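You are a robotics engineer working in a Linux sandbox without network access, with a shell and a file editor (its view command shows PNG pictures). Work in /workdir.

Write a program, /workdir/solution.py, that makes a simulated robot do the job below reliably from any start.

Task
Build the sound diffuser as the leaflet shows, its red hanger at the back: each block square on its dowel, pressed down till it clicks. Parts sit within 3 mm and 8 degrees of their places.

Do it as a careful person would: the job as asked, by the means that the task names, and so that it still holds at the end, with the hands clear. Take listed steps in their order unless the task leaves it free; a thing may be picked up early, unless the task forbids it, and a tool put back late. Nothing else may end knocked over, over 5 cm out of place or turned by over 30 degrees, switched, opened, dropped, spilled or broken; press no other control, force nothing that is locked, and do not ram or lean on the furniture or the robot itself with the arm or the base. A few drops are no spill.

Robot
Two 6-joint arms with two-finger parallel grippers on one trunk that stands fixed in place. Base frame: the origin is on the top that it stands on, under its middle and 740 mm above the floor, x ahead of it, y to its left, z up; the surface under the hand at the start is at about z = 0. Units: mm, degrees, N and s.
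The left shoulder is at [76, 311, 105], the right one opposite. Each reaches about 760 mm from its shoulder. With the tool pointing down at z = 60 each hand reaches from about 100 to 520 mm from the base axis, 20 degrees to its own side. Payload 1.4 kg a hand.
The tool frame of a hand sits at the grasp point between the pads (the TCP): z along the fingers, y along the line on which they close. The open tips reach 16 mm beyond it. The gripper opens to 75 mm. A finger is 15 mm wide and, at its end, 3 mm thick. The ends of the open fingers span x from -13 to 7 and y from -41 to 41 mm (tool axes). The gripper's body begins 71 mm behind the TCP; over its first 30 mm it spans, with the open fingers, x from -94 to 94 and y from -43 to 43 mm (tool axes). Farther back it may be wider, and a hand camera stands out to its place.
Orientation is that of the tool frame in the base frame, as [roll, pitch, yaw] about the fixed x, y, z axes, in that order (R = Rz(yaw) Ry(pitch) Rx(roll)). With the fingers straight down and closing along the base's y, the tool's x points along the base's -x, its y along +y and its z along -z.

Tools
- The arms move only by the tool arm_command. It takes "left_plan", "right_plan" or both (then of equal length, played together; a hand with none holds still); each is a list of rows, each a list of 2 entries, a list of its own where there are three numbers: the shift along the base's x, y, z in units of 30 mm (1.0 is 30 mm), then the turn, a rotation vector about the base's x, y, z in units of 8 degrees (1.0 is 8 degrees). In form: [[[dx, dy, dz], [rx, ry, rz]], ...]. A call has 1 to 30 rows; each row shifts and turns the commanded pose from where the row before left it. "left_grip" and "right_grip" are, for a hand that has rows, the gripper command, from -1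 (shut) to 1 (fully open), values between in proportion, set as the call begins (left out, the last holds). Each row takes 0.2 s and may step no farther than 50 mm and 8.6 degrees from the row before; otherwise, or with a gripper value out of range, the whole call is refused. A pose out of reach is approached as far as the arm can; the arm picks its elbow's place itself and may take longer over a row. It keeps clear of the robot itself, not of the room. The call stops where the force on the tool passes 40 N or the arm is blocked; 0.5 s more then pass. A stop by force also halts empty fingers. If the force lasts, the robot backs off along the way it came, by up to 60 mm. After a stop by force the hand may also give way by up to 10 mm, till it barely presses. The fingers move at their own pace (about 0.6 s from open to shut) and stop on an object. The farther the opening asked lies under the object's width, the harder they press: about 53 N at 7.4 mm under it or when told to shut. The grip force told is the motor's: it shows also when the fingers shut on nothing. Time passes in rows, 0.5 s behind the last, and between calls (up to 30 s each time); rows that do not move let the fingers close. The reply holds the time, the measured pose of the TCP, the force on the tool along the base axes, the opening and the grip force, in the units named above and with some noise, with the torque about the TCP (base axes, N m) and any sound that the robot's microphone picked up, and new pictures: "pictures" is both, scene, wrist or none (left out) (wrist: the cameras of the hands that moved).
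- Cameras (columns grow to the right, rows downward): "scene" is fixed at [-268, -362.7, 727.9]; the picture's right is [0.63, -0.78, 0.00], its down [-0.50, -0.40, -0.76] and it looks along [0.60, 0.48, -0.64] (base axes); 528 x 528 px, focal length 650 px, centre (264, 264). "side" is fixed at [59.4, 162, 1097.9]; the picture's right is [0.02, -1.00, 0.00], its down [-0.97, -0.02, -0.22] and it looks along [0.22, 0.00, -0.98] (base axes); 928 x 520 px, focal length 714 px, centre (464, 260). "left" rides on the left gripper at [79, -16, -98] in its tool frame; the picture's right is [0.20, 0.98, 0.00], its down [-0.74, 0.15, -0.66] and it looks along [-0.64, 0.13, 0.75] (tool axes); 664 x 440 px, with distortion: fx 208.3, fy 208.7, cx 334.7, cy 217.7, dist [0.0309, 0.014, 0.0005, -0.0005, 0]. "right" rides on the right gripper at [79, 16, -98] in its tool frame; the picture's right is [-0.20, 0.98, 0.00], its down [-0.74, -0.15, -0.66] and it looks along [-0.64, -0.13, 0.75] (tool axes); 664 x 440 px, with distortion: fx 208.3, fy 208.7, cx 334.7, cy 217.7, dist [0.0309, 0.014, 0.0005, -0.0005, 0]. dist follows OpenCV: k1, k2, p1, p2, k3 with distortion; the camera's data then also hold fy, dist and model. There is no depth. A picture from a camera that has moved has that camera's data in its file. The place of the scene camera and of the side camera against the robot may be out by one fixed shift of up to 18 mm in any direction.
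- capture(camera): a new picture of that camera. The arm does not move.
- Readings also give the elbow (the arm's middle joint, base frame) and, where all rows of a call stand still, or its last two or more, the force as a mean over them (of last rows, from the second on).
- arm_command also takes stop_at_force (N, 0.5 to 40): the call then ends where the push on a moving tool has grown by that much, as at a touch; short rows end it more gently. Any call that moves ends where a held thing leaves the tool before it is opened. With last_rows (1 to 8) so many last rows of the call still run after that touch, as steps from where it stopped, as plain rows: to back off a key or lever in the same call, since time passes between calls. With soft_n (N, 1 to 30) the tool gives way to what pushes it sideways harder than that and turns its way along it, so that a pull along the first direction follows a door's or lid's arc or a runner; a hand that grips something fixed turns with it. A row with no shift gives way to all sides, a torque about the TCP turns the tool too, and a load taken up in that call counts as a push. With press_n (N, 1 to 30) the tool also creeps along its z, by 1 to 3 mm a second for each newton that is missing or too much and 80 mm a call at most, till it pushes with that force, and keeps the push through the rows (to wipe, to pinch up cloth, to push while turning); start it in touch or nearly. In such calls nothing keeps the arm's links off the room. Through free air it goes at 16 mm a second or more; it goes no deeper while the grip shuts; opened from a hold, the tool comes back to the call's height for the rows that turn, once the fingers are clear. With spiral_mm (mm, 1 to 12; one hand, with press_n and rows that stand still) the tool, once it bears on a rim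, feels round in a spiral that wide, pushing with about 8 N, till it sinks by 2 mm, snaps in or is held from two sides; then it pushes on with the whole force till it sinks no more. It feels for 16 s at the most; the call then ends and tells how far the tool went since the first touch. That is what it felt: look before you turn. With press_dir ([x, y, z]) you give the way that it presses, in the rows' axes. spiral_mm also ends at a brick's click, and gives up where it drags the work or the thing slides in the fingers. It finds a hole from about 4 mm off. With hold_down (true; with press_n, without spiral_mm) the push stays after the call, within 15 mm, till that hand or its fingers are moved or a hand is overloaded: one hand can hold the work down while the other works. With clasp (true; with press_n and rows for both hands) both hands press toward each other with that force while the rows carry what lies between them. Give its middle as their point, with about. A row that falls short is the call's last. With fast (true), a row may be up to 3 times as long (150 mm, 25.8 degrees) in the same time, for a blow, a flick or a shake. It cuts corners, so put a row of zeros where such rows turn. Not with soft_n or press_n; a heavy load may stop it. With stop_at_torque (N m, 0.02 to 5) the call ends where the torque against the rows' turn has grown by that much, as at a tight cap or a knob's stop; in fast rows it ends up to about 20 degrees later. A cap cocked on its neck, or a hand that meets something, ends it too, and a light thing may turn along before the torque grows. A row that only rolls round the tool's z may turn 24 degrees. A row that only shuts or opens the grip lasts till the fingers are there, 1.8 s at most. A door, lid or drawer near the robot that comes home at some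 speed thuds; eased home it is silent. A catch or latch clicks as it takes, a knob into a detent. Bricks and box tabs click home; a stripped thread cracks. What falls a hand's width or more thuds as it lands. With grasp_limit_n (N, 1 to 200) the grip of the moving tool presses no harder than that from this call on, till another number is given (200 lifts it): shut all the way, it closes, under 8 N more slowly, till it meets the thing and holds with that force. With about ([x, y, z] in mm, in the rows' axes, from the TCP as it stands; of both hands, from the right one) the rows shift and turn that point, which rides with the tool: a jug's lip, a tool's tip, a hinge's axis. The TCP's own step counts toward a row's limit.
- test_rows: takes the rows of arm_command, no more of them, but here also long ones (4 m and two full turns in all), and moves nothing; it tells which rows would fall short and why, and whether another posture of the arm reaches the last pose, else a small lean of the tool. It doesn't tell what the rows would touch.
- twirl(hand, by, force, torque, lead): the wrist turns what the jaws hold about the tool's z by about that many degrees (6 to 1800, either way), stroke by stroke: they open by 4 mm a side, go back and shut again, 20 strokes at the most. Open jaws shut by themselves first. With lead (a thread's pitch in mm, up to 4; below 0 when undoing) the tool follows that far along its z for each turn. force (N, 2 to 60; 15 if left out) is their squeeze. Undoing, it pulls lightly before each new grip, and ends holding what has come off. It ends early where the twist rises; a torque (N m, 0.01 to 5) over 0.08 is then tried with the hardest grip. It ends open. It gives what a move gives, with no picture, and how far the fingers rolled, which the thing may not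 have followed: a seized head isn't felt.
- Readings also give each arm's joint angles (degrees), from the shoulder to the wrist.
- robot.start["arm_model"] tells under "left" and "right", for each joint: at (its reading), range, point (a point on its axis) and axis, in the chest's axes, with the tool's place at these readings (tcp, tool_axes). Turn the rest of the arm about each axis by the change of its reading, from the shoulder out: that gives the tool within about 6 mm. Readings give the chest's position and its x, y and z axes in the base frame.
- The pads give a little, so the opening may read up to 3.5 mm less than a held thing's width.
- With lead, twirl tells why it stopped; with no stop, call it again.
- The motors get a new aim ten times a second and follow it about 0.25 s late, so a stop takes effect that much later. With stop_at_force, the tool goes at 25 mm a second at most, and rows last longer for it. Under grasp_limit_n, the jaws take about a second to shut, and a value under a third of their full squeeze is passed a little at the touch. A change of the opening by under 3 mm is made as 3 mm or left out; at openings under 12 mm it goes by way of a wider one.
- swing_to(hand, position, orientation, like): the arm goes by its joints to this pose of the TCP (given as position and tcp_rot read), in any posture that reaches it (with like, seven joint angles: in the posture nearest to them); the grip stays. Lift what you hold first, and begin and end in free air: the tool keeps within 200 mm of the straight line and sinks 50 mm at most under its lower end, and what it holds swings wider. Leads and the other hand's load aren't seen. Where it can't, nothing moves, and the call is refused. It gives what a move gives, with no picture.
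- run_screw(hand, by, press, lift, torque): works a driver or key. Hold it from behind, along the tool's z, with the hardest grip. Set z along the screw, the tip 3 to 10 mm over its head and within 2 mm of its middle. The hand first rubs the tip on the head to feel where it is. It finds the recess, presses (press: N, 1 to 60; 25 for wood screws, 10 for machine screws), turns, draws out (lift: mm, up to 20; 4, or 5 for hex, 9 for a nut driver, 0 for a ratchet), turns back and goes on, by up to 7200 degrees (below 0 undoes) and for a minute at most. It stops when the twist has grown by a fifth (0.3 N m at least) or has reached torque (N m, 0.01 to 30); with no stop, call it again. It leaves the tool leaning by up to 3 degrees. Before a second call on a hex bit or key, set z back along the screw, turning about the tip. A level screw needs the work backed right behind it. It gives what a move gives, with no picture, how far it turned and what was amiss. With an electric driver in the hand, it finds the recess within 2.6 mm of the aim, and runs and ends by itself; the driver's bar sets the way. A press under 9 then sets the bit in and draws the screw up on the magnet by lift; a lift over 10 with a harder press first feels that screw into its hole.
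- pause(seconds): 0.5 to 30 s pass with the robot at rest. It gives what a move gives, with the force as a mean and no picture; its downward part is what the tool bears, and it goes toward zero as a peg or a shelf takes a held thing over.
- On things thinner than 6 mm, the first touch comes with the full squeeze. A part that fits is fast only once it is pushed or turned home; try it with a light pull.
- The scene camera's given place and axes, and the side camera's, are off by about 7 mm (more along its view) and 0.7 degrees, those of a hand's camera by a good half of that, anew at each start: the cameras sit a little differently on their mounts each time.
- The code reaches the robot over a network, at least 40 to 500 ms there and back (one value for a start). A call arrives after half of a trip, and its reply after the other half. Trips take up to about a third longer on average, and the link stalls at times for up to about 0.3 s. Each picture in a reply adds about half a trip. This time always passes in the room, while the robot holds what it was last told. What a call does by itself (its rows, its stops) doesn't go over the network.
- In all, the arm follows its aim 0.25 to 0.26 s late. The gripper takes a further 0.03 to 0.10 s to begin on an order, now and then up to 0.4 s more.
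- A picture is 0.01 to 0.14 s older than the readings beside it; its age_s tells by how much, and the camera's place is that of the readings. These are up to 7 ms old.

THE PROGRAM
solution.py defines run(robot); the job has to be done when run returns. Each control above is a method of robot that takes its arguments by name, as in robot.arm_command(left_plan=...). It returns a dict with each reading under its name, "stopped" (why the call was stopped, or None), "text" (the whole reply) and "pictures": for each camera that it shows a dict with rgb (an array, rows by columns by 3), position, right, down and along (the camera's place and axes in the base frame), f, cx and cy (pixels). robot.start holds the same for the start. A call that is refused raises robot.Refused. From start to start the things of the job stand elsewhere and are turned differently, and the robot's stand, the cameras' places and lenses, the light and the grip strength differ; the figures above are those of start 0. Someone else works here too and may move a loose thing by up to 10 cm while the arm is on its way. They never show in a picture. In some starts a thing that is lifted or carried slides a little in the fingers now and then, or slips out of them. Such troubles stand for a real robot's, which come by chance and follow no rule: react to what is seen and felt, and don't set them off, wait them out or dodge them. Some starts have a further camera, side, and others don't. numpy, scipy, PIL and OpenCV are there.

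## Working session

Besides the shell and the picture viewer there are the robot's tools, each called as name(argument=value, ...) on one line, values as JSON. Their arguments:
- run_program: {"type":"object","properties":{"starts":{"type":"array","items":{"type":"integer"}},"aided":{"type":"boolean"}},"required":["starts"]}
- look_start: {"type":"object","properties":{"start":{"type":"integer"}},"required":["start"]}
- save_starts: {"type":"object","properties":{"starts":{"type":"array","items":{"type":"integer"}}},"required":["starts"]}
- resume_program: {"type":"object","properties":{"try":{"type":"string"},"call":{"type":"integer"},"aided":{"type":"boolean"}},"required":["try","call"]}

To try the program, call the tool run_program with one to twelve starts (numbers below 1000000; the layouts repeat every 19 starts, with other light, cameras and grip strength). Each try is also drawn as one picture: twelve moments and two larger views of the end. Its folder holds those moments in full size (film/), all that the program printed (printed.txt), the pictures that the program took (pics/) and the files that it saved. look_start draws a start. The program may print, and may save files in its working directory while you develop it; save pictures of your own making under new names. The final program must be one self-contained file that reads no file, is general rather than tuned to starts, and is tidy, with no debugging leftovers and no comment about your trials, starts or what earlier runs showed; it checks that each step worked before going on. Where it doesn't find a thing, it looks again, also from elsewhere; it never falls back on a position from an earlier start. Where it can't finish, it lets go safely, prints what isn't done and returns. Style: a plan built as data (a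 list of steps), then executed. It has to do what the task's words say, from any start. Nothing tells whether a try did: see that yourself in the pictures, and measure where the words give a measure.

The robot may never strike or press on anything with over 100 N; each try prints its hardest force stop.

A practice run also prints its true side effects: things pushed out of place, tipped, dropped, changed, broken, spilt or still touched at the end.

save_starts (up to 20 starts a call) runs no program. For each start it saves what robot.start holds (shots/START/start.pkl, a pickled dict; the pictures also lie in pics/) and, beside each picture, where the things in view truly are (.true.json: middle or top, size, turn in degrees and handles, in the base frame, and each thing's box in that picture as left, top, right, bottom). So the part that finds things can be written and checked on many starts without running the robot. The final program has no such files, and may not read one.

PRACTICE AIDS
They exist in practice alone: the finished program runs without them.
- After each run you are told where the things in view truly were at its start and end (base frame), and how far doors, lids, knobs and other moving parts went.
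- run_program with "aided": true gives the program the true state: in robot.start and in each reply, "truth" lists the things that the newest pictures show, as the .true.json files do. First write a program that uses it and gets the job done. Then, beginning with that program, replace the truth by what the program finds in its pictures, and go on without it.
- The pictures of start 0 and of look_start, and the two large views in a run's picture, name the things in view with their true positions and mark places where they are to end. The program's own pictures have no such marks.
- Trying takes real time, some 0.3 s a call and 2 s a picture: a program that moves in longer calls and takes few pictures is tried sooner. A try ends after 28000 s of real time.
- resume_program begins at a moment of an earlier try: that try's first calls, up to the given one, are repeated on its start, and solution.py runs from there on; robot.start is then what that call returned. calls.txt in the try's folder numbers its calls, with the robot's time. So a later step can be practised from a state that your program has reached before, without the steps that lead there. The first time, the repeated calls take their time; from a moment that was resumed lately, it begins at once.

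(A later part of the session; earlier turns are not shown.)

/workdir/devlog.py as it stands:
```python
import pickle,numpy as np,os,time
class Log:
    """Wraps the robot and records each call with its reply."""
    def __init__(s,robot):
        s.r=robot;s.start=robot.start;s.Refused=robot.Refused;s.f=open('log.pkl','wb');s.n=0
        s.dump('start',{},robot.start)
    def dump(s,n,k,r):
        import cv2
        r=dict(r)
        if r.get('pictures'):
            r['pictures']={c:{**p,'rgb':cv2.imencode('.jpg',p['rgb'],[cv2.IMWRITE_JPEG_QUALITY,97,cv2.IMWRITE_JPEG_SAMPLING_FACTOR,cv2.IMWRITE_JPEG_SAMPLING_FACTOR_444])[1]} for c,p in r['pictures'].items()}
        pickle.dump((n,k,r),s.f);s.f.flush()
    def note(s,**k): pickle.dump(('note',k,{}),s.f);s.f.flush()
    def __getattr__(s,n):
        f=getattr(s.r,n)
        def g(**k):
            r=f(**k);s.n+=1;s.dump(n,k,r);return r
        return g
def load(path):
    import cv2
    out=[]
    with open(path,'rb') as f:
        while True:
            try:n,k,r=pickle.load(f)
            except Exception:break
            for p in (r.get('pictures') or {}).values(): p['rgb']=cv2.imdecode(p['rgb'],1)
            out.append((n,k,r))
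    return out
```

```bash
cd /workdir && cat src/3_world.py src/6_room.py
```

```text
# ------------------------------------------------------------------------------- what is where

FINGER_TIPS = np.array([[7.0, 38.8, 16.0], [7.0, -38.8, 16.0]])
WORK_AREA = np.array([[110.0, -470.0], [560.0, 790.0]])
ARM_DOUBT = [1.5, 1.5, 1.5, 2.5, 2.5, 3.0] + [3.0] * 3 + [0.4] * 3  # joint offsets, camera mount
PLAY = [0.15, 0.12, 0.15, 0.2, 0.2, 0.2]  # what changes in the joints from one pose to the next


class Thing:
    """The panel or a block. A block's z runs from its hole to its top."""

    def __init__(self, colour, index):
        self.colour, self.span = colour, slice(index, index + 6)
        self.pose = None  # in the base frame; in the tool's frame while a hand holds it
        self.hand = self.slot = None
        self.home = False  # pressed down on its dowel
        self.sure = 0.0  # the evidence that the hole is at -z
        self.last = None  # where it was when it got lost


def lever(point, axes, centre):
    """Turns a twist about point, given in axes, into a twist about centre in the base frame."""
    M = np.kron(np.eye(2), axes)
    M[:3, 3:] = np.radians(np.cross(axes.T, centre - point)).T
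    return M


class World:
    """A Kalman filter over the arms' errors and the poses of the panel and the blocks."""

    def __init__(self):
        self.panel = Thing("wood", 36)
        colours = [colour for row in LEAFLET for colour in row]
        self.blocks = [Thing(colour, 42 + 6 * i) for i, colour in enumerate(colours)]
        self.arm = {hand: 18 * i for i, hand in enumerate(HANDS)}
        self.errors = {hand: np.zeros(18) for hand in HANDS}
        self.cov = np.diag(np.square((ARM_DOUBT + PLAY) * 2 + [1.0] * 114))
        self.rng = np.random.default_rng(0)

    def offset(self, hand):
        return self.errors[hand][:6] + self.errors[hand][12:]

    def tool(self, hand, q):
        return fk(hand, q + self.offset(hand))

    def mount(self, hand):
        return about(self.errors[hand][6:12], MOUNT[hand][:3, 3]) @ MOUNT[hand]

    def place_view(self, view):
        view.place(self.tool(view.hand, view.q), self.mount(view.hand))

    def loose(self):
        return [b for b in self.blocks if b.pose is not None and b.slot is None and b.hand is None]

    def missing(self):
        return [b for b in self.blocks if b.pose is None and b.slot is None]

    def held(self, hand):
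        return next((b for b in self.blocks if b.hand == hand), None)

    def seated(self):
        return {b.slot: b for b in self.blocks if b.slot is not None}

    def seat(self, slot):
        """A block's pose on the panel, in the panel's frame."""
        return rigid(slot_place(slot) + Z * (FLOOR + HEIGHT[LEAFLET[slot[0]][slot[1]]] / 2))

    def located(self, thing, view):
        return self.tool(view.hand, view.q) @ thing.pose if thing.hand else thing.pose

    def block_pose(self, block, view):
        """Where a block is while the view is taken; None if that isn't known."""
        if block.slot is not None:
            return None if self.panel.pose is None else self.panel.pose @ self.seat(block.slot)
        return self.located(block, view) if block.hand in (None, view.hand) else None

    def panel_boxes(self, pose):
        return [(pose @ rigid(Z * (FLOOR + UNDERSIDE) / 2), np.r_[PANEL_HALF, (FLOOR - UNDERSIDE) / 2])] + [
            (pose @ self.seat(slot), block_half(b.colour)) for slot, b in self.seated().items()]

    def boxes(self, view):
        """All that may hide something from the view."""
        boxes = [] if self.panel.pose is None else self.panel_boxes(self.panel.pose)
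        blocks = self.loose() + [b for b in self.blocks if b.hand == view.hand]
        return boxes + [(self.located(b, view), block_half(b.colour)) for b in blocks]

    def shape(self, thing):
        if thing is not self.panel:
            return block_edges(thing.colour)
        return np.vstack([panel_edges()] + [moved_edges(self.seat(slot), block_edges(b.colour, 8.0))
                                            for slot, b in self.seated().items()])

    def shown(self, view, thing):
        edges = moved_edges(self.located(thing, view), self.shape(thing))
        return visible_edges(view, edges, self.boxes(view))

    def reset(self, thing, pose, doubt):
        """Gives a thing a new pose that owes nothing to earlier pictures."""
        thing.pose = pose
        self.restart(thing.span, doubt)

    def lose(self, thing, where):
        thing.pose, thing.hand, thing.last = None, None, where * (1, 1, 0)

    def restart(self, span, doubt):
        self.cov[span], self.cov[:, span] = 0, 0
        self.cov[span, span] = np.diag(np.square(doubt))

    def loosen(self, thing, doubt):
        self.cov[thing.span, thing.span] += np.diag(np.square(doubt))

    def forget_play(self, hand):
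        self.errors[hand][12:] = 0
        self.restart(slice(self.arm[hand] + 12, self.arm[hand] + 18), PLAY)

    def shift(self, step):
        for hand, start in self.arm.items():
            self.errors[hand] += step[start:start + 18]
        for thing in [self.panel] + self.blocks:
            if thing.pose is not None:
                thing.pose = about(step[thing.span], thing.pose[:3, 3]) @ thing.pose

    def sensitivity(self, view, thing, centre):
        """How the thing (None: the room) twists about centre, against the camera, with each unknown."""
        S, start = np.zeros((6, len(self.cov))), self.arm[view.hand]
        axes = self.tool(view.hand, view.q)[:3, :3]
        S[:, start + 6:start + 12] = -lever(view.pose[:3, 3], axes, centre)
        if thing is not None:
            S[:, thing.span] = lever(self.located(thing, view)[:3, 3], axes if thing.hand else np.eye(3), centre)
        if thing is None or not thing.hand:
            joints = joint_twists(view.hand, view.q + self.offset(view.hand), centre)
            S[:, start:start + 6] = S[:, start + 12:start + 18] = -joints
        return S

    def constrain(self, H, residual, sigma):
        gain = self.cov @ H.T @ np.linalg.inv(H @ self.cov @ H.T + np.diag(np.square(sigma)))
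        self.shift(gain @ residual)
        self.cov = self.cov - gain @ H @ self.cov

    def learn_mount(self, views):
        """Ties the camera's place on the hand to where it sees the fingertips."""
        view, seen = views[0], finger_tips(views)

        def tips(error):
            mount = about(error, MOUNT[view.hand][:3, 3]) @ MOUNT[view.hand]
            return view.pixels(apply(inv(mount), FINGER_TIPS)).ravel()

        error, start = self.errors[view.hand][6:12], self.arm[view.hand] + 6
        if seen is None or abs(norm(seen[0] - seen[1]) / norm(np.subtract(*tips(error).reshape(2, 2))) - 1) > 0.12:
            return
        H = np.zeros((4, len(self.cov)))
        H[:, start:start + 6] = np.transpose([tips(error + e) - tips(error) for e in np.eye(6)])
        self.constrain(H, seen.ravel() - tips(error), [0.8] * 4)

    def coarse_step(self, view, things, whose):
        """A wide search for the twist of things, ascribed to one of them or (None) to the camera."""
        self.place_view(view)
        edges = [e[outline] for e, outline in (self.shown(view, thing) for thing in things)]
        if sum(map(len, edges)) < 12:
            return np.zeros(len(self.cov))
        edges = np.vstack(edges)
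        centre = np.median(edges[:, :3], axis=0)
        S = self.sensitivity(view, whose, centre)
        spread = S @ self.cov @ S.T + 1e-3 * np.eye(6)
        step = self.cov @ S.T @ np.linalg.solve(spread, seek([(view, edges)], centre, 2 * spread, self.rng))
        self.shift(step)
        return step

    def absorb(self, view, things, sought=()):
        """Fits things to the view and takes in what it tells; the sought ones may be farther off."""
        self.forget_play(view.hand)
        step = np.zeros(len(self.cov))
        steady = [t for t in things if t not in sought and not t.hand]
        if steady:
            step += self.coarse_step(view, steady, None)
        for thing in sought:
            step += self.coarse_step(view, [thing], thing)
        for reach in (4.0, 3.0, 2.0, 2.0):
            self.place_view(view)
            A, b = np.zeros_like(self.cov), np.zeros(len(step))
            for thing in things:
                edges, outline = self.shown(view, thing)
                if len(edges) < 6:
                    continue
                offset, gradient, worth = match_edges(view, edges, outline, reach)
                centre = edges[:, :3].mean(0)
                J = np.hstack([gradient, np.radians(np.cross(edges[:, :3] - centre, gradient))])
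                weight = worth / (1 + (offset * 3 / reach) ** 2) / np.maximum(1, 0.8 * norm(gradient)) ** 2
                S = self.sensitivity(view, thing, centre)
                A += S.T @ (J.T * weight) @ J @ S
                b += S.T @ (J.T * weight) @ offset
            posterior = np.linalg.solve(np.eye(len(step)) + self.cov @ A, self.cov)
            better = posterior @ (b + A @ step)
            self.shift(better - step)
            step = better
        self.cov = (posterior + posterior.T) / 2
        self.place_view(view)

    def agreement(self, view, thing):
        """How many points of the thing's outline the view should show, and the share that it does."""
        edges, outline = self.shown(view, thing)
        if outline.sum() < 6:
            return 0, 0.0
        offset, _, worth = match_edges(view, edges[outline], outline[outline], 2.0)
        return int(outline.sum()), float(np.mean((abs(offset) < 1.3) & (worth > 0.08)))

    def distance(self, view, thing):
        return norm(self.located(thing, view)[:3, 3] - view.pose[:3, 3])

    def contradicted(self, view, thing):
        count, share = self.agreement(view, thing)
        near = self.distance(view, thing) < (400 if thing is self.panel else 300)
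        return near and count >= 12 and share < (0.7 if thing.hand else 0.55)

    def observe(self, view, sought=()):
        """Takes in a view. Gives the things that it doesn't show where they were, nor near by."""
        self.place_view(view)
        blocks = [b for b in self.loose() if self.distance(view, b) < 450] + [b for b in self.blocks if b.hand == view.hand]
        things = blocks + [self.panel] * (self.panel.pose is not None)
        before = self.state()
        self.absorb(view, things, sought)
        odd = [thing for thing in things if self.contradicted(view, thing)]
        if odd:
            self.restore(before)
            self.absorb(view, [t for t in things if t not in odd], [t for t in sought if t not in odd])
        gone = [thing for thing in odd if not self.refit(view, thing)]
        for block in blocks:
            if block not in gone:
                self.read_hole(view, block)
        return gone

    def refit(self, view, thing):
        """Seeks a thing that has shifted a little, on the table or between the fingers."""
        before, best = self.state(), (0.7, None)
        for scale in (0.3, 1, 1):
            self.loosen(thing, scale * np.array((10, 0, 10, 0, 20, 0) if thing.hand else (10, 10, 0, 0, 0, 10)))
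            (count, share), state = self.trial(view, thing)
            self.restore(before)
            if count >= 10 and share > best[0]:
                best = share, state
            if best[0] > 0.85:
                break
        self.restore(best[1] or before)
        self.place_view(view)
        return best[1] is not None

    def read_hole(self, view, block):
        """Weighs which end of the block has the hole, and turns its frame round if it is the other."""
        bottom, top = (hole_evidence(view, face, block.colour, self.boxes(view))
                       for face in end_faces(self.located(block, view), block.colour))
        block.sure = min(block.sure + bottom - top, 6.0)
        if block.sure < 0:
            block.pose, block.sure = block.pose @ rigid(R=spin(0, 180)), -block.sure

    def colour_seen(self, view, block):
        """The share of a block's visible faces that shows its colour."""
        inside = np.stack(np.meshgrid(*[np.linspace(-0.7, 0.7, 4)] * 3), -1).reshape(-1, 3)
        pose = self.block_pose(block, view)
        points = apply(pose, inside * block_half(block.colour))
        others = [box for box in self.boxes(view) if norm(box[0][:3, 3] - pose[:3, 3]) > 1]
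        points = points[view.sees(points) & ~hidden(points, view.pose[:3, 3], others)]
        return sample(view.shows[block.colour], view.project(points)).mean() if len(points) > 8 else 1.0

    def panel_guesses(self, views, count=4):
        """Poses at which the views show a board of the panel's size with a red hanger."""
        cell = 4.0
        xs, ys = (np.arange(low - 150, high + 150, cell) for low, high in WORK_AREA.T)
        grid = np.stack([*np.meshgrid(xs, ys), np.full((len(ys), len(xs)), FLOOR)], -1)
        pixels = [view.project(grid) for view in views]
        seen = [sample(view.clear, p) * np.exp(-(norm(grid - view.pose[:3, 3]) / 330) ** 4) for view, p in zip(views, pixels)]
        top = {m: (sum(sample(v.shows[m], p) * s for v, p, s in zip(views, pixels, seen))
                   / (sum(seen) + 0.02)).astype(np.float32) for m in MATERIALS}
        solid = top["wood"] + bool(self.seated()) * sum(top[colour] for colour in HEIGHT)
        offsets = np.stack(np.meshgrid(*[np.arange(-44, 45) * cell] * 2), -1)
        scores = []
        yaws = np.arange(0, 360, 6)
        for yaw in yaws:
            local = offsets @ spin(2, yaw)[:2, :2]
            edge = (abs(local) - PANEL_HALF).max(-1)
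            hanger = (abs(local - HANGER.mean(0)[:2]) < (34, 22)).all(-1)
            parts = ((solid - top["table"], edge < -4), (top["table"] - solid, (edge > 6) & (edge < 24)),
                     (2 * top["red"], hanger))
            scores.append(sum(cv2.filter2D(image, -1, (part / part.sum()).astype(np.float32)) for image, part in parts))
        scores, guesses = np.array(scores), []
        for _ in range(count):
            k, j, i = np.unravel_index(scores.argmax(), scores.shape)
            guesses.append(rigid((xs[i], ys[j], 0), spin(2, yaws[k])))
            scores[abs(wrap(yaws - yaws[k])) < 30, max(j - 10, 0):j + 11, max(i - 10, 0):i + 11] = -9
        return guesses

    def trial(self, view, thing):
        """Tries to fit the thing to the view; gives its agreement and the state that would result."""
        before = self.state()
        self.absorb(view, [thing], [thing])
        result = self.agreement(view, thing), self.state()
        self.restore(before)
        return result

    def state(self):
        things = [self.panel] + self.blocks
        return self.cov.copy(), {hand: e.copy() for hand, e in self.errors.items()}, [t.pose for t in things]

    def restore(self, state):
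        self.cov, self.errors = state[0].copy(), {hand: e.copy() for hand, e in state[1].items()}
        for thing, pose in zip([self.panel] + self.blocks, state[2]):
            thing.pose = pose

    def lock_on(self, views, tries=3):
        """The best fit of the panel among the views nearest to it, as its worth and its state."""
        def size(view):
            self.place_view(view)
            edges, outline = self.shown(view, self.panel)
            return (1 / norm(edges[outline, :3] - view.pose[:3, 3])).sum()

        results = [self.trial(view, self.panel) for view in sorted(views, key=size, reverse=True)[:tries]]
        return max(((share * min(count / 80, 1), state) for (count, share), state in results), key=lambda r: r[0])

    def find_panel(self, views):
        for view in views:
            self.place_view(view)
        results = []
        for guess in self.panel_guesses(views):
            self.reset(self.panel, guess, [12, 12, 0.1, 0.03, 0.03, 4])
            worth, state = self.lock_on(views, 2)
            before = self.state()
            self.restore(state)
            results.append((worth * min(1, 0.4 + self.hanger_seen(views)), state))
            self.restore(before)
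            if results[-1][0] > 0.75:
                break
        worth, state = max(results, key=lambda r: r[0])
        if worth < 0.55:
            self.panel.pose = None
            return False
        self.restore(state)
        return True

    def hanger_seen(self, views):
        """The share of red where the hanger should show; 1 if it is nowhere in sight."""
        points = apply(self.panel.pose, HANGER.mean(0) + np.array([[x, y, 2] for x in (-13, 13) for y in (0, 7)]))
        shares = []
        for view in views:
            self.place_view(view)
            if (view.sees(points) & ~hidden(points, view.pose[:3, 3], self.boxes(view))).all():
                shares.append(sample(view.shows["red"], view.project(points)).mean())
        return max(shares, default=1.0)

    def calibrate(self, views):
        """Learns an arm's errors from its views of the panel, the nearest first."""
        worth, state = self.lock_on(views)
        if worth < 0.5:
            return False
        self.restore(state)
        for view in sorted(views, key=lambda v: norm(v.pose[:2, 3] - self.panel.pose[:2, 3])):
            (count, share), state = self.trial(view, self.panel)
            if count > 40 and share > 0.6:
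                self.restore(state)
        return True




# ----------------------------------------------------------------------------- keeping clear

CELL = 4.0
MAP_CORNER = np.array([0.0, -560.0])
POSTS = ((0, 0, 60), (60, 300, 55), (60, -300, 55))  # the camera's pole and the arms' feet: x, y, radius
FLAT_THINGS = 9.0  # the height of trays and boards
FAR = 40.0  # distances count up to this
BODY = np.array(  # the hand behind its fingers, as balls in the tool's frame: x, y, z, radius
    [(x, y, -78, 10) for x in (-87, -65, -43, -20, 3) for y in (-38, -13, 13, 38)]
    + [(-44, 0, z, 32) for z in (-105, -135, -165)] + [(-44, 0, z, 38) for z in (-205, -245)]
    + [(x, 0, -114, 12) for x in (0, 25, 50)], float)


def balls(points, radius=0.0):
    return np.c_[points.reshape(-1, 3), np.full(points.size // 3, radius)]


def hand_balls(hand, width):
    return np.vstack([balls(finger_points(width)), BODY, (88, -16 * SIDE[hand], -108, 21)])


def load_balls(block):
    steps = np.stack(np.meshgrid(*[(-1, 0, 1)] * 3), -1).reshape(-1, 3)
    return balls(apply(block.pose, steps * block_half(block.colour)))


def distance_map(blocked):
    return cv2.distanceTransform((~blocked).astype(np.uint8), cv2.DIST_L2, 5) * CELL - CELL / 2


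def cells(points):
    return (points[..., :2] - MAP_CORNER) / CELL


class Room:
    """A map of the bare table and of the leaflet, and how near things come to what stands there."""

    def __init__(self, world):
        self.world = world
        self.grid = np.stack(np.meshgrid(np.arange(0, 720, CELL), np.arange(-560, 880, CELL), [0.0]), -1)[:, :, 0]
        self.table, self.paper = np.zeros((2,) + self.grid.shape[:2], np.float32)
        self.to_leaflet = np.full_like(self.table, 999)
        self.bare = np.zeros_like(self.table)

    def learn(self, view):
        pixels = view.project(self.grid)
        table, paper, cream, wood = (sample(view.shows[m], pixels) for m in ("table", "paper", "cream", "wood"))
        weight = 0.6 * sample(view.clear, pixels) * np.exp(-(norm(self.grid - view.pose[:3, 3]) / 520) ** 4)
        ground = table + paper + cream + wood
        self.table += weight * (table - ground * self.table)
        self.paper += weight * (paper - ground * self.paper)
        self.bare = (cv2.medianBlur(self.table, 3) > np.maximum(0.3, self.paper)).astype(np.float32)
        sheet = (self.paper > np.maximum(0.2, self.table)) & (self.grid[..., 0] > 420)
        sheet = cv2.morphologyEx(sheet.astype(np.uint8), cv2.MORPH_OPEN, np.ones((3, 3)))
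        count, labels, stats, _ = cv2.connectedComponentsWithStats(sheet)
        if count > 1:
            hull = np.zeros_like(sheet)
            fill(hull, np.argwhere(labels == 1 + stats[1:, cv2.CC_STAT_AREA].argmax())[:, ::-1])
            self.to_leaflet = distance_map(hull > 0)

    def obstacles(self, skip=None):
        world = self.world
        boxes = [(b.pose, block_half(b.colour)) for b in world.loose() if b is not skip]
        if world.panel.pose is not None and skip is not world.panel:
            pose = world.panel.pose
            boxes += world.panel_boxes(pose)[1:] + [(pose, np.r_[PANEL_HALF, RIM_TOP])]
            boxes += [(pose @ rigid(slot_place(slot)), np.array([DOWEL_RADIUS, DOWEL_RADIUS, DOWEL_TOP]))
                      for slot in SLOTS if slot not in world.seated()]
        return boxes

    def clearance(self, poses, shape, skip=None, walls=0.0):
        """For each pose, how far the balls of a shape keep from everything; walls count that much farther."""
        if len(poses) > 4000:
            return np.concatenate([self.clearance(part, shape, skip, walls) for part in np.array_split(poses, 2)])
        points = apply(poses.astype(np.float32), shape[:, :3].astype(np.float32)).reshape(-1, 3)
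        (x, y, z), radii = points.T.copy(), np.tile(shape[:, 3].astype(np.float32), len(poses))
        leaflet = FAR * 3 - sample(FAR * 3 - self.to_leaflet, cells(points - 0.2 * np.outer(z, X)))
        wall = np.minimum.reduce([leaflet] + [np.hypot(x - px, y - py) - radius for px, py, radius in POSTS])
        nearest = np.minimum(wall + walls, z - FLAT_THINGS * (sample(self.bare, cells(points)) < 0.99))
        for pose, half in self.obstacles(skip):
            reach = abs(pose[:3, :3]) @ half + FAR
            near = np.nonzero((abs(y - pose[1, 3]) - radii < reach[1]) & (z - radii < pose[2, 3] + reach[2]))[0]
            near = near[abs(x[near] - pose[0, 3]) - radii[near] < reach[0]]
            nearest[near] = np.minimum(nearest[near], box_distance(points[near], pose, half))
        return np.minimum((nearest - radii).reshape(len(poses), len(shape)).min(1), FAR)

    def elbow_room(self, skip=None):
        """A map of the distance to the nearest place that isn't bare table, were the thing skip away."""
        taken, own = (self.bare < 0.5).astype(np.uint8), np.zeros(self.bare.shape, np.uint8)
        panel = self.world.panel
        outline = np.vstack([CORNERS * np.r_[PANEL_HALF, 0], HANGER.mean(0) + CORNERS * (HANGER[1] - HANGER[0]) / 2])
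        if skip is panel:
            fill(own, cells(apply(panel.pose, outline)))
            taken[cv2.dilate(own, np.ones((7, 7))) > 0] = 0
        else:
            fill(taken, cells(apply(panel.pose, outline)))
        for block in self.world.loose():
            fill(taken, cells(apply(block.pose, CORNERS * block_half(block.colour))))
        return distance_map(taken > 0)
```

```bash
cd /workdir && cat src/7_plan.py src/4_blocks.py; cat devwrap.py
```

```text
# -------------------------------------------------------------------------------------- planning

PAD = np.array([1.0, 0.0, 10.0])  # the middle of the grip, in the tool's frame
RELEASE = 52.0  # the opening that just frees a block
REGRASP = 8.0  # the cost of one more move, against those of tight room and stretched joints
QUARTERS = rigid(R=spin(2, (0, 90, 180, 270)))


@lru_cache(None)
def grasps(colour):
    """Tool poses in a block's frame, and what each costs."""
    half = block_half(colour)
    heights = sorted({end * max(half[2] - depth, 0) for depth in (9, 14, 20, 32) for end in (1, -1)})
    tilt, z = (a.ravel() for a in np.meshgrid(np.arange(-180, 180, 5), heights))
    x = -4 * np.sin(np.radians(tilt)) * (abs(wrap(tilt, 180)) > 42)
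    holds = tool_pose(np.c_[x, 0 * x, z], 0, tilt) @ rigid(-PAD)
    free = (box_distance(apply(holds, BODY[:, :3]), np.eye(4), half) - BODY[:, 3]).min(1) > 10
    return holds[free], np.interp(half[2] - abs(z[free]), (9, 14, 20), (1.5, 0.6, 0))


def tilt_of(holds):
    return np.degrees(np.arccos(np.clip(-holds[..., 2, 2], -1, 1)))


def leeway(world, hand, tools):
    return slack(ik(hand, tools) - world.offset(hand))


def hold_costs(room, hand, block, places, holds, lift):
    """What it costs to have the hand on a block at each place in each hold, and the tool poses for that."""
    tools = (places[:, None] @ QUARTERS)[:, None] @ holds[:, None]
    flat, cost = tools.reshape(-1, 4, 4), np.full(tools.shape[:3], np.inf)
    index = np.nonzero((flat[:, 2, 2] < -0.3) & (abs(flat[:, 2, 1]) < 0.5))[0]
    spare = np.minimum(leeway(room.world, hand, flat[index]) - 3, leeway(room.world, hand, raised(flat[index], lift)) - 1.5)
    index, spare = index[spare > 0], spare[spare > 0]
    if len(index):
        clear = room.clearance(flat[index], hand_balls(hand, RELEASE), block)
        cost.flat[index] = np.where(clear > 1.5, 14 * np.exp(-clear / 3.5) + 5 * np.exp(-spare / 5), np.inf)
    return cost.min(2), np.take_along_axis(tools, cost.argmin(2)[..., None, None, None], 2)[:, :, 0]


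def free_spots(room, count=10):
    """Places on the bare table, well apart, where a block can be set down."""
    grid = room.grid[::3, ::3].reshape(-1, 3)
    space = sample(room.elbow_room(), cells(grid))
    middle = room.world.panel.pose[:3, 3] * (0.5, 0.3, 0)
    worth = np.where(space > 56, np.minimum(space, 80) - 0.08 * norm(grid - middle), -np.inf)
    spots = []
    while len(spots) < count and np.isfinite(worth.max()):
        spots.append(grid[worth.argmax()])
        worth[norm(grid - spots[-1]) < 80] = -np.inf
    return spots


def entry_height(world, slot):
    """How far above its seat a block is clear of its dowel and of the blocks around it."""
    around = [HEIGHT[b.colour] for other, b in world.seated().items() if abs(np.subtract(other, slot)).max() == 1]
    return max(around + [DOWEL_TOP - FLOOR])


class Journey:
    """The cheapest way for a block to a free dowel of its colour, if need be by way of the table:
    to change hands, to stand it up or to take a better hold."""

    def __init__(self, room, block):
        self.room, self.world, self.block = room, room.world, block
        self.slots = [s for s in SLOTS if LEAFLET[s[0]][s[1]] == block.colour and s not in self.world.seated()]
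        self.holds, self.hold_cost = grasps(block.colour)
        self.onward = {hand: self.seat_costs(hand, self.holds).min(0) for hand in HANDS}
        self.stages = self.remaining = None

    def seat_costs(self, hand, holds):
        """Slots on the right come first, as do the blocks that lie there."""
        tilt = tilt_of(holds) * np.sign(-holds[:, 2, 0])
        awkward = np.where((tilt > -12) & (tilt < 42), 0.003 * (tilt - 17) ** 2, np.inf)
        costs = []
        for slot in self.slots:
            seat = self.world.panel.pose @ self.world.seat(slot)
            cost, _ = hold_costs(self.room, hand, self.block, seat[None], holds, entry_height(self.world, slot) + 20)
            costs.append(cost[0] + awkward + 0.01 * (slot_place((0, 5)) - slot_place(slot))[0])
        return np.array(costs)

    def stage(self):
        """Works out what remains to be done from each way of resting on a free spot."""
        height = HEIGHT[self.block.colour]
        rests = np.concatenate([rigid(Z * height / 2, spin(2, np.arange(0, 90, 22.5))),
                                rigid(Z * WIDTH / 2, spin(2, np.arange(0, 360, 22.5)) @ spin(1, 90))])
        self.stages = (rigid(np.reshape(free_spots(self.room), (-1, 1, 3))) @ rests).reshape(-1, 4, 4)
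        costs = {hand: hold_costs(self.room, hand, self.block, self.stages, self.holds, 30)[0] for hand in HANDS}
        for _ in range(3):
            self.remaining = REGRASP + np.min([(costs[h] + self.hold_cost + self.onward[h]).min(1) for h in HANDS], 0)
            for hand in HANDS:
                by_table = np.min(costs[hand] + self.remaining[:, None], 0, initial=np.inf)
                self.onward[hand] = np.minimum(self.onward[hand], by_table)

    def pick(self, hands=HANDS):
        """The cost of the whole way, the hand that picks the block and its pose."""
        options = []
        for hand in hands:
            cost, tools = hold_costs(self.room, hand, self.block, self.block.pose[None], self.holds, 30)
            total = cost[0] + self.hold_cost + self.onward[hand]
            options.append((total.min(), hand, tools[0, total.argmin()]))
        best = min(options, key=lambda option: option[0])
        if best[0] > REGRASP + 3 and self.stages is None:
            self.stage()
            return self.pick(hands)
        return best

    def destination(self):
        """For the block as it is held: a slot, or None for the table, and its pose there."""
        hand, hold = self.block.hand, inv(self.block.pose)[None]
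        costs = self.seat_costs(hand, hold)[:, 0]
        if costs.min() > REGRASP + 2:
            if self.stages is None:
                self.stage()
            by_table = hold_costs(self.room, hand, self.block, self.stages, hold, 30)[0][:, 0]
            costs = np.r_[costs, by_table + np.minimum(self.remaining, 99)]
        best = costs.argmin()
        if np.isinf(costs[best]):
            raise Trouble("the block can't be set down as it is held")
        if best >= len(self.slots):
            return None, self.stages[best - len(self.slots)]
        return self.slots[best], self.world.panel.pose @ self.world.seat(self.slots[best])


def lifted(hand, q, level, back=0.0):
    """Joint angles with the tool raised to a level and drawn toward the arm's foot; the tool may lean more."""
    T = fk(hand, q)
    out = (T[:3, 3] - BASE[hand]) * (1, 1, 0)
    back = min(back, max(norm(out) - 230, 0))
    for more in (0, 20, 50, 100):
        angles = ik(hand, rigid(Z * max(level - T[2, 3], 0) - out / norm(out) * (back + more)) @ T)
        if np.isfinite(angles).all():
            return np.clip(angles, np.minimum(q, LIMITS[:, 0] + 4), np.maximum(q, LIMITS[:, 1] - 4))
    return q


def route(room, hand, start, goal, shape, margin):
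    """Joint angles that lead up, across and down again, as low as leaves that margin."""
    def clearance(stops):
        return room.clearance(fk(hand, densify(np.array(stops), 2.5)), shape, walls=15).min()

    ends = [(q, fk(hand, q)[2, 3], min(clearance([q]), margin) - 3) for q in (start, goal)]
    low, best = min(height for _, height, _ in ends), (-np.inf, None)
    for rise, back in sorted(itertools.product((0, 25, 50, 80, 115, 155, 200), (0, 60, 130)), key=sum):
        level = low + rise
        legs = [[q] + [lifted(hand, q, z) for z in np.linspace(height, level, 4)[1:] if z > height] for q, height, _ in ends]
        across = [lifted(hand, q, level, back) for q in (start, goal)]
        spare = min([clearance(leg) - need for leg, (_, _, need) in zip(legs, ends)]
                    + [clearance([legs[0][-1], *across, legs[1][-1]]) - margin])
        if spare > best[0] + 1:
            best = spare, legs[0][1:] + across + legs[1][::-1]
        if spare >= 0:
            break
    if best[0] < -margin:
        raise Trouble("there is no clear way")
    return best[1]


def panel_stroke(room):
    """The hand and the tool poses that turn the panel farthest toward its heading, held by its middle dowels."""
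    world, pose = room.world, room.world.panel.pose
    angle = wrap(HEADING - heading(pose))
    angles = np.linspace(0, angle, 2 + int(abs(angle) / 5))
    outline = np.vstack([box_edges(np.r_[PANEL_HALF, 0], "wood", 20.0)[:, :3], CORNERS * np.r_[PANEL_HALF, 0],
                         HANGER.mean(0) + CORNERS * (HANGER[1] - HANGER[0]) / 2]) * (1, 1, 0)
    swept = apply(rigid(R=spin(2, heading(pose) + angles)), outline).reshape(-1, 3)
    centres = pose[:3, 3] + np.array([(x, y, 0) for x in range(-90, 91, 6) for y in range(-150, 151, 6)])
    space = sample(room.elbow_room(world.panel), cells(centres[:, None] + swept)).min(1)
    centre = centres[np.argmax(np.minimum(space, 14) - 0.02 * norm(centres - pose[:3, 3]) - 0.03 * abs(centres[:, 0] - 295))]
    path = np.concatenate([straight(pose, rigid(centre, pose[:3, :3]), 8)[:-1], rigid(centre, spin(2, heading(pose) + angles))])
    options = []
    for hand, yaw, tilt in itertools.product(HANDS, (90, 270), (12, 4, 22)):
        tools = path @ tool_pose(Z * (FLOOR + 3.5), yaw, tilt) @ rigid((-3, 0, -16))
        spare = np.minimum(leeway(world, hand, tools), leeway(world, hand, raised(tools, 35))) - 3
        clear = room.clearance(tools, hand_balls(hand, 66), world.panel) - 5
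        count = np.argmin(np.r_[np.minimum(spare, clear) > 0, False])
        if count:
            options.append((count + 0.02 * min(spare[:count].min(), 10), hand, tools[:count]))
    if not options:
        raise Trouble("the panel is out of reach")
    return max(options, key=lambda option: option[0])[1:]


def viewpoints(hand, target, yaws, heights=np.arange(150, 221, 10)):
    """Tool poses whose camera has the target just ahead of the fingers, and how awkward each is."""
    yaw, tilt, roll, z = (a.ravel() for a in np.meshgrid(yaws, np.arange(-20, 41, 4), np.arange(-24, 25, 6), heights))
    R = tool_pose(0 * Z, yaw, tilt, roll)[:, :3, :3]
    sight, eye = R @ (-0.34, 0, 0.94), R @ MOUNT[hand][:3, 3]
    tools = rigid(target + sight * ((z + eye[:, 2] - target[2]) / sight[:, 2])[:, None] - eye, R)
    q = ik(hand, tools)
    good = (slack(q) > 5) & (q[:, 2] > -62)
    return tools[good], (abs(tilt) + 0.7 * abs(roll) - 0.25 * z)[good]
# ------------------------------------------------------------------------------ finding the blocks

TRAY_TOP = 6.0


class Search:
    """Rates poses of a block by how well its outline fits what no known block accounts for."""

    def __init__(self, world, views, colour):
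        self.views, self.colour, self.maps = views, colour, []
        for view in views:
            world.place_view(view)
            known = np.zeros(view.clear.shape, np.uint8)
            for block in world.blocks:
                pose = world.block_pose(block, view)
                if block.colour == colour and pose is not None:
                    corners = apply(inv(view.pose) @ pose, CORNERS * (block_half(colour) + 2))
                    if corners[:, 2].min() > 10:
                        fill(known, view.pixels(corners))
            own = view.shows[colour]
            ground = view.shows["table"] + view.shows["paper"] + view.shows["wood"] * (0.3 if colour == "cream" else 1)
            self.maps.append(np.dstack([own * (1 - known), own, ground, view.clear]))

    def weight(self, view, points):
        return np.exp(-(norm(points - view.pose[:3, 3]) / 430) ** 4)

    def rate(self, poses, depth):
        edges = block_edges(self.colour, 4 * depth + 2).astype(np.float32)
        first, second = edges[:, 3:6], edges[:, 6:9]
        total, seen = np.zeros(len(poses)), np.zeros(len(poses))
        for view, maps in zip(self.views, self.maps):
            weight = self.weight(view, poses[:, :3, 3])
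            eye = apply(inv(poses), view.pose[None, :3, 3])[:, 0]
            outline = (eye @ first.T > (edges[:, :3] * first).sum(1)) != (eye @ second.T > (edges[:, :3] * second).sum(1))
            outline &= (weight > 0.05)[:, None]
            if not outline.any():
                continue
            to_camera = (inv(view.pose) @ poses).astype(np.float32)
            maps = cv2.GaussianBlur(maps, (0, 0), depth * 0.3)
            inner, outer = (sample(maps, view.pixels(apply(to_camera, edges[:, :3] + s * depth * (first + second))[outline]))
                            for s in (-1, 1))
            clear, rows = inner[:, 3] * outer[:, 3], np.nonzero(outline)[0]
            weight = weight * 2 / len(edges)
            total += weight * np.bincount(rows, clear * (inner[:, 0] * (1 - outer[:, 1]) - inner[:, 2]), len(poses))
            seen += weight * np.bincount(rows, clear, len(poses))
        return total / (seen + 0.15) - 0.15 * (self.colour == "cream") * (abs(poses[:, 2, 2]) < 0.7)

    def guesses(self, room):
        """Standing and lying poses wherever the views agree on the colour, the leaflet's drawings aside."""
        grid = np.stack(np.meshgrid(*(np.arange(low, high, 6.0) for low, high in WORK_AREA.T), [0.0]), -1)[:, :, 0]
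        allowed = sample(room.to_leaflet, cells(grid)) > 8
        poses = [np.zeros((0, 4, 4))]
        for height, turns in ((HEIGHT[self.colour], spin(2, np.arange(0, 90, 15))),
                              (WIDTH, spin(2, np.arange(0, 180, 12)) @ spin(1, 90))):
            points = grid + Z * (height + TRAY_TOP) / 2
            shown = sum(sample(maps, view.project(points)) * (self.weight(view, points) * view.sees(points))[..., None]
                        for view, maps in zip(self.views, self.maps))
            share = cv2.blur(shown[..., 0] / (shown[..., 0] + shown[..., 2] + 0.1), (3, 3))
            poses.append(rigid(points[allowed & (share > 0.55)][:, None], turns).reshape(-1, 4, 4))
        poses = np.concatenate(poses)
        return poses[np.argsort(-self.rate(poses, 5.0))] if len(poses) else poses

    def refine(self, pose, doubt, rng):
        centre, mean, shape = pose[:3, 3], np.zeros(6), np.diag(np.square(doubt))
        for depth in (5.0, 4.0, 3.5, 3.0, 3.0):
            draws = rng.multivariate_normal(mean, shape, 120)
            best = draws[np.argsort(-self.rate(about(draws, centre) @ pose, depth))[:15]]
            mean, shape = best.mean(0), 0.3 * shape + 0.7 * np.cov(best.T)
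        return about(mean, centre) @ pose


def overlap(pose, colour, others):
    """Which of the other blocks' poses reach well into this block."""
    inside = np.array([[0, 0, z] for z in np.linspace(-1, 1, 5)]) * (block_half(colour)[2] - 15)
    return box_distance(apply(others, inside), pose, block_half(colour)).min(1) < 9


def support(views, pose, colour):
    """The height of what a block rests on, the table or a tray, and the doubt of it."""
    around = apply(pose, CORNERS * (block_half(colour) + 4)) * (1, 1, 0)
    table, wood = (sum(sample(v.shows[m], v.project(around)) * v.sees(around) * (norm(around - v.pose[:3, 3]) < 450)
                       for v in views) for m in ("table", "wood"))
    if (table > 2 * wood).all():
        return 0.0, 0.4
    if (wood > 2 * table).all():
        return TRAY_TOP, 0.7
    return TRAY_TOP / 2, 3.0


def rivals(pose, colour):
    """The pose, and for a block that is nearly a cube the other ways of resting that look much like it."""
    turns = rigid(R=[np.eye(3), spin(0, 90), spin(1, 90)])
    return pose @ turns[:3 if abs(HEIGHT[colour] - WIDTH) <= 10 else 1]


def detect_blocks(room, views):
    """Gives rough poses to missing blocks that the views show; returns those blocks."""
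    world, found = room.world, []
    for colour in HEIGHT:
        missing = [b for b in world.missing() if b.colour == colour]
        guesses = Search(world, views, colour).guesses(room) if missing else ()
        for block in missing:
            if not len(guesses):
                break
            search = Search(world, views, colour)
            best = guesses[:600][search.rate(guesses[:600], 5.0).argmax()]
            poses = np.array([search.refine(pose, [4, 4, 2, 0.01, 0.01, 8], world.rng) for pose in rivals(best, colour)])
            scores = search.rate(poses, 3.0)
            if scores.max() < 0.3:
                break
            pose = poses[scores.argmax()]
            level, doubt = support(views, pose, colour)
            pose[2, 3] = abs(pose[2, :3]) @ block_half(colour) + level
            world.reset(block, pose @ rigid(R=spin(0, 180 * (pose[2, 2] < -0.5))), [5, 5, doubt, doubt, doubt, 6])
            block.sure = 0.0
            found.append(block)
            guesses = guesses[~overlap(pose, colour, guesses)]
    return found
# dev instrumentation: appended after core for development runs
import sys,time,pickle,functools
sys.path.insert(0,'/workdir')
from devlog import Log
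np.set_printoptions(precision=1,suppress=True,linewidth=220)
_f=None;_robot=None;_B=None
def dlog(*a):
    print(f'[{_robot.n}]',*a,file=_f,flush=True)
def _d(x):
    if isinstance(x,Thing):
        p=x.pose;return f"{x.colour}#{(x.span.start-42)//6}"+('' if p is None else f"{'(hand)' if x.hand else '|' if p[2,2]>.7 else '_'}{p[:3,3]}s{x.sure:.1f}")
    if isinstance(x,Arm):return x.hand
    if isinstance(x,np.ndarray) and x.shape==(4,4):return f"T{x[:3,3]}t{np.degrees(np.arctan2(-x[2,0],-x[2,2])):.0f}y{heading(x@rigid(R=spin(1,180))):.0f}"
    if isinstance(x,(list,tuple)):return '('+' '.join(_d(i) for i in x)+')' if len(x)<7 else f'<{len(x)}>'
    if isinstance(x,(View,Journey)) or callable(x):return ''
    return str(x)[:40]
def _trace(cls,name):
    f=getattr(cls,name)
    @functools.wraps(f)
    def g(self,*a,**k):
        dlog(name,*map(_d,a))
        try:r=f(self,*a,**k)
        except Trouble as e:dlog('  !!',name,e);raise
        if r is False and name in('pick','insert','put_down','lower'):dlog('  !!',name,'-> False')
        return r
    setattr(cls,name,g)
for n in 'pick put_down insert press_home recover regain search find lower'.split():_trace(Builder,n)
_obs=World.observe
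def _observe(self,view,sought=()):
    was={t:t.pose for t in [self.panel]+self.blocks if t.pose is not None}
    gone=_obs(self,view,sought)
    s=''
    for t in dict.fromkeys([self.panel,*sought,*gone]):
        if t.pose is not None:
            c,sh=self.agreement(view,t);s+=f' {t.colour}:{c}/{sh:.2f}{gap(was[t],t.pose)}'
    dlog('    look',view.hand,s,'GONE '+' '.join(map(_d,gone)) if gone else '')
    _robot.note(state=(self.errors,[(t.colour,t.pose,t.hand,t.slot,t.sure) for t in [self.panel]+self.blocks]),n=_robot.n)
    return gone
World.observe=_observe
_cmd=Arm.command
def _command(self,*a,**k):
    r=_cmd(self,*a,**k);rp=self.reply;b=self.world.held(self.hand)
    F=np.array(rp[self.hand+'_wrist_force']);s=''
    fr=sys._getframe(1)
    names=[]
    while fr:names.append(fr.f_code.co_name);fr=fr.f_back
    if b and 'insert' in names and 'hover' not in names and self.world.panel.pose is not None:
        P=inv(self.world.panel.pose)@self.pose@b.pose;ft=apply(P,-Z*HEIGHT[b.colour]/2);sl=min(SLOTS,key=lambda s:norm(slot_place(s)-ft))
        s=f" foot{ft-slot_place(sl)-Z*FLOOR} lean{np.degrees(P[:2,2])} yaw{wrap(heading(P),90):.1f}"
    if s or rp['stopped'] or rp.get('heard') or norm(F)>9:dlog('      cmd',[n for n in names if n not in('follow','glide','g')][0],s,'F',F,'w',self.width,rp.get('heard') or '',(rp['stopped'] or '')[:150])
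    return r
Arm.command=_command
_init=Builder.__init__
def _i(self,robot):
    global _B;_B=self;_init(self,robot)
Builder.__init__=_i
_run=run
def run(robot):
    global _f,_robot
    _f=open('trace.txt','w');_robot=Log(robot);t=time.process_time()
    try:_run(_robot)
    finally:
        w=_B.world
        print('calls',_robot.n,'cpu',round(time.process_time()-t),'seated',len(w.seated()),'home',sum(b.home for b in w.blocks),'heading',None if w.panel.pose is None else round(heading(w.panel.pose),1))
```

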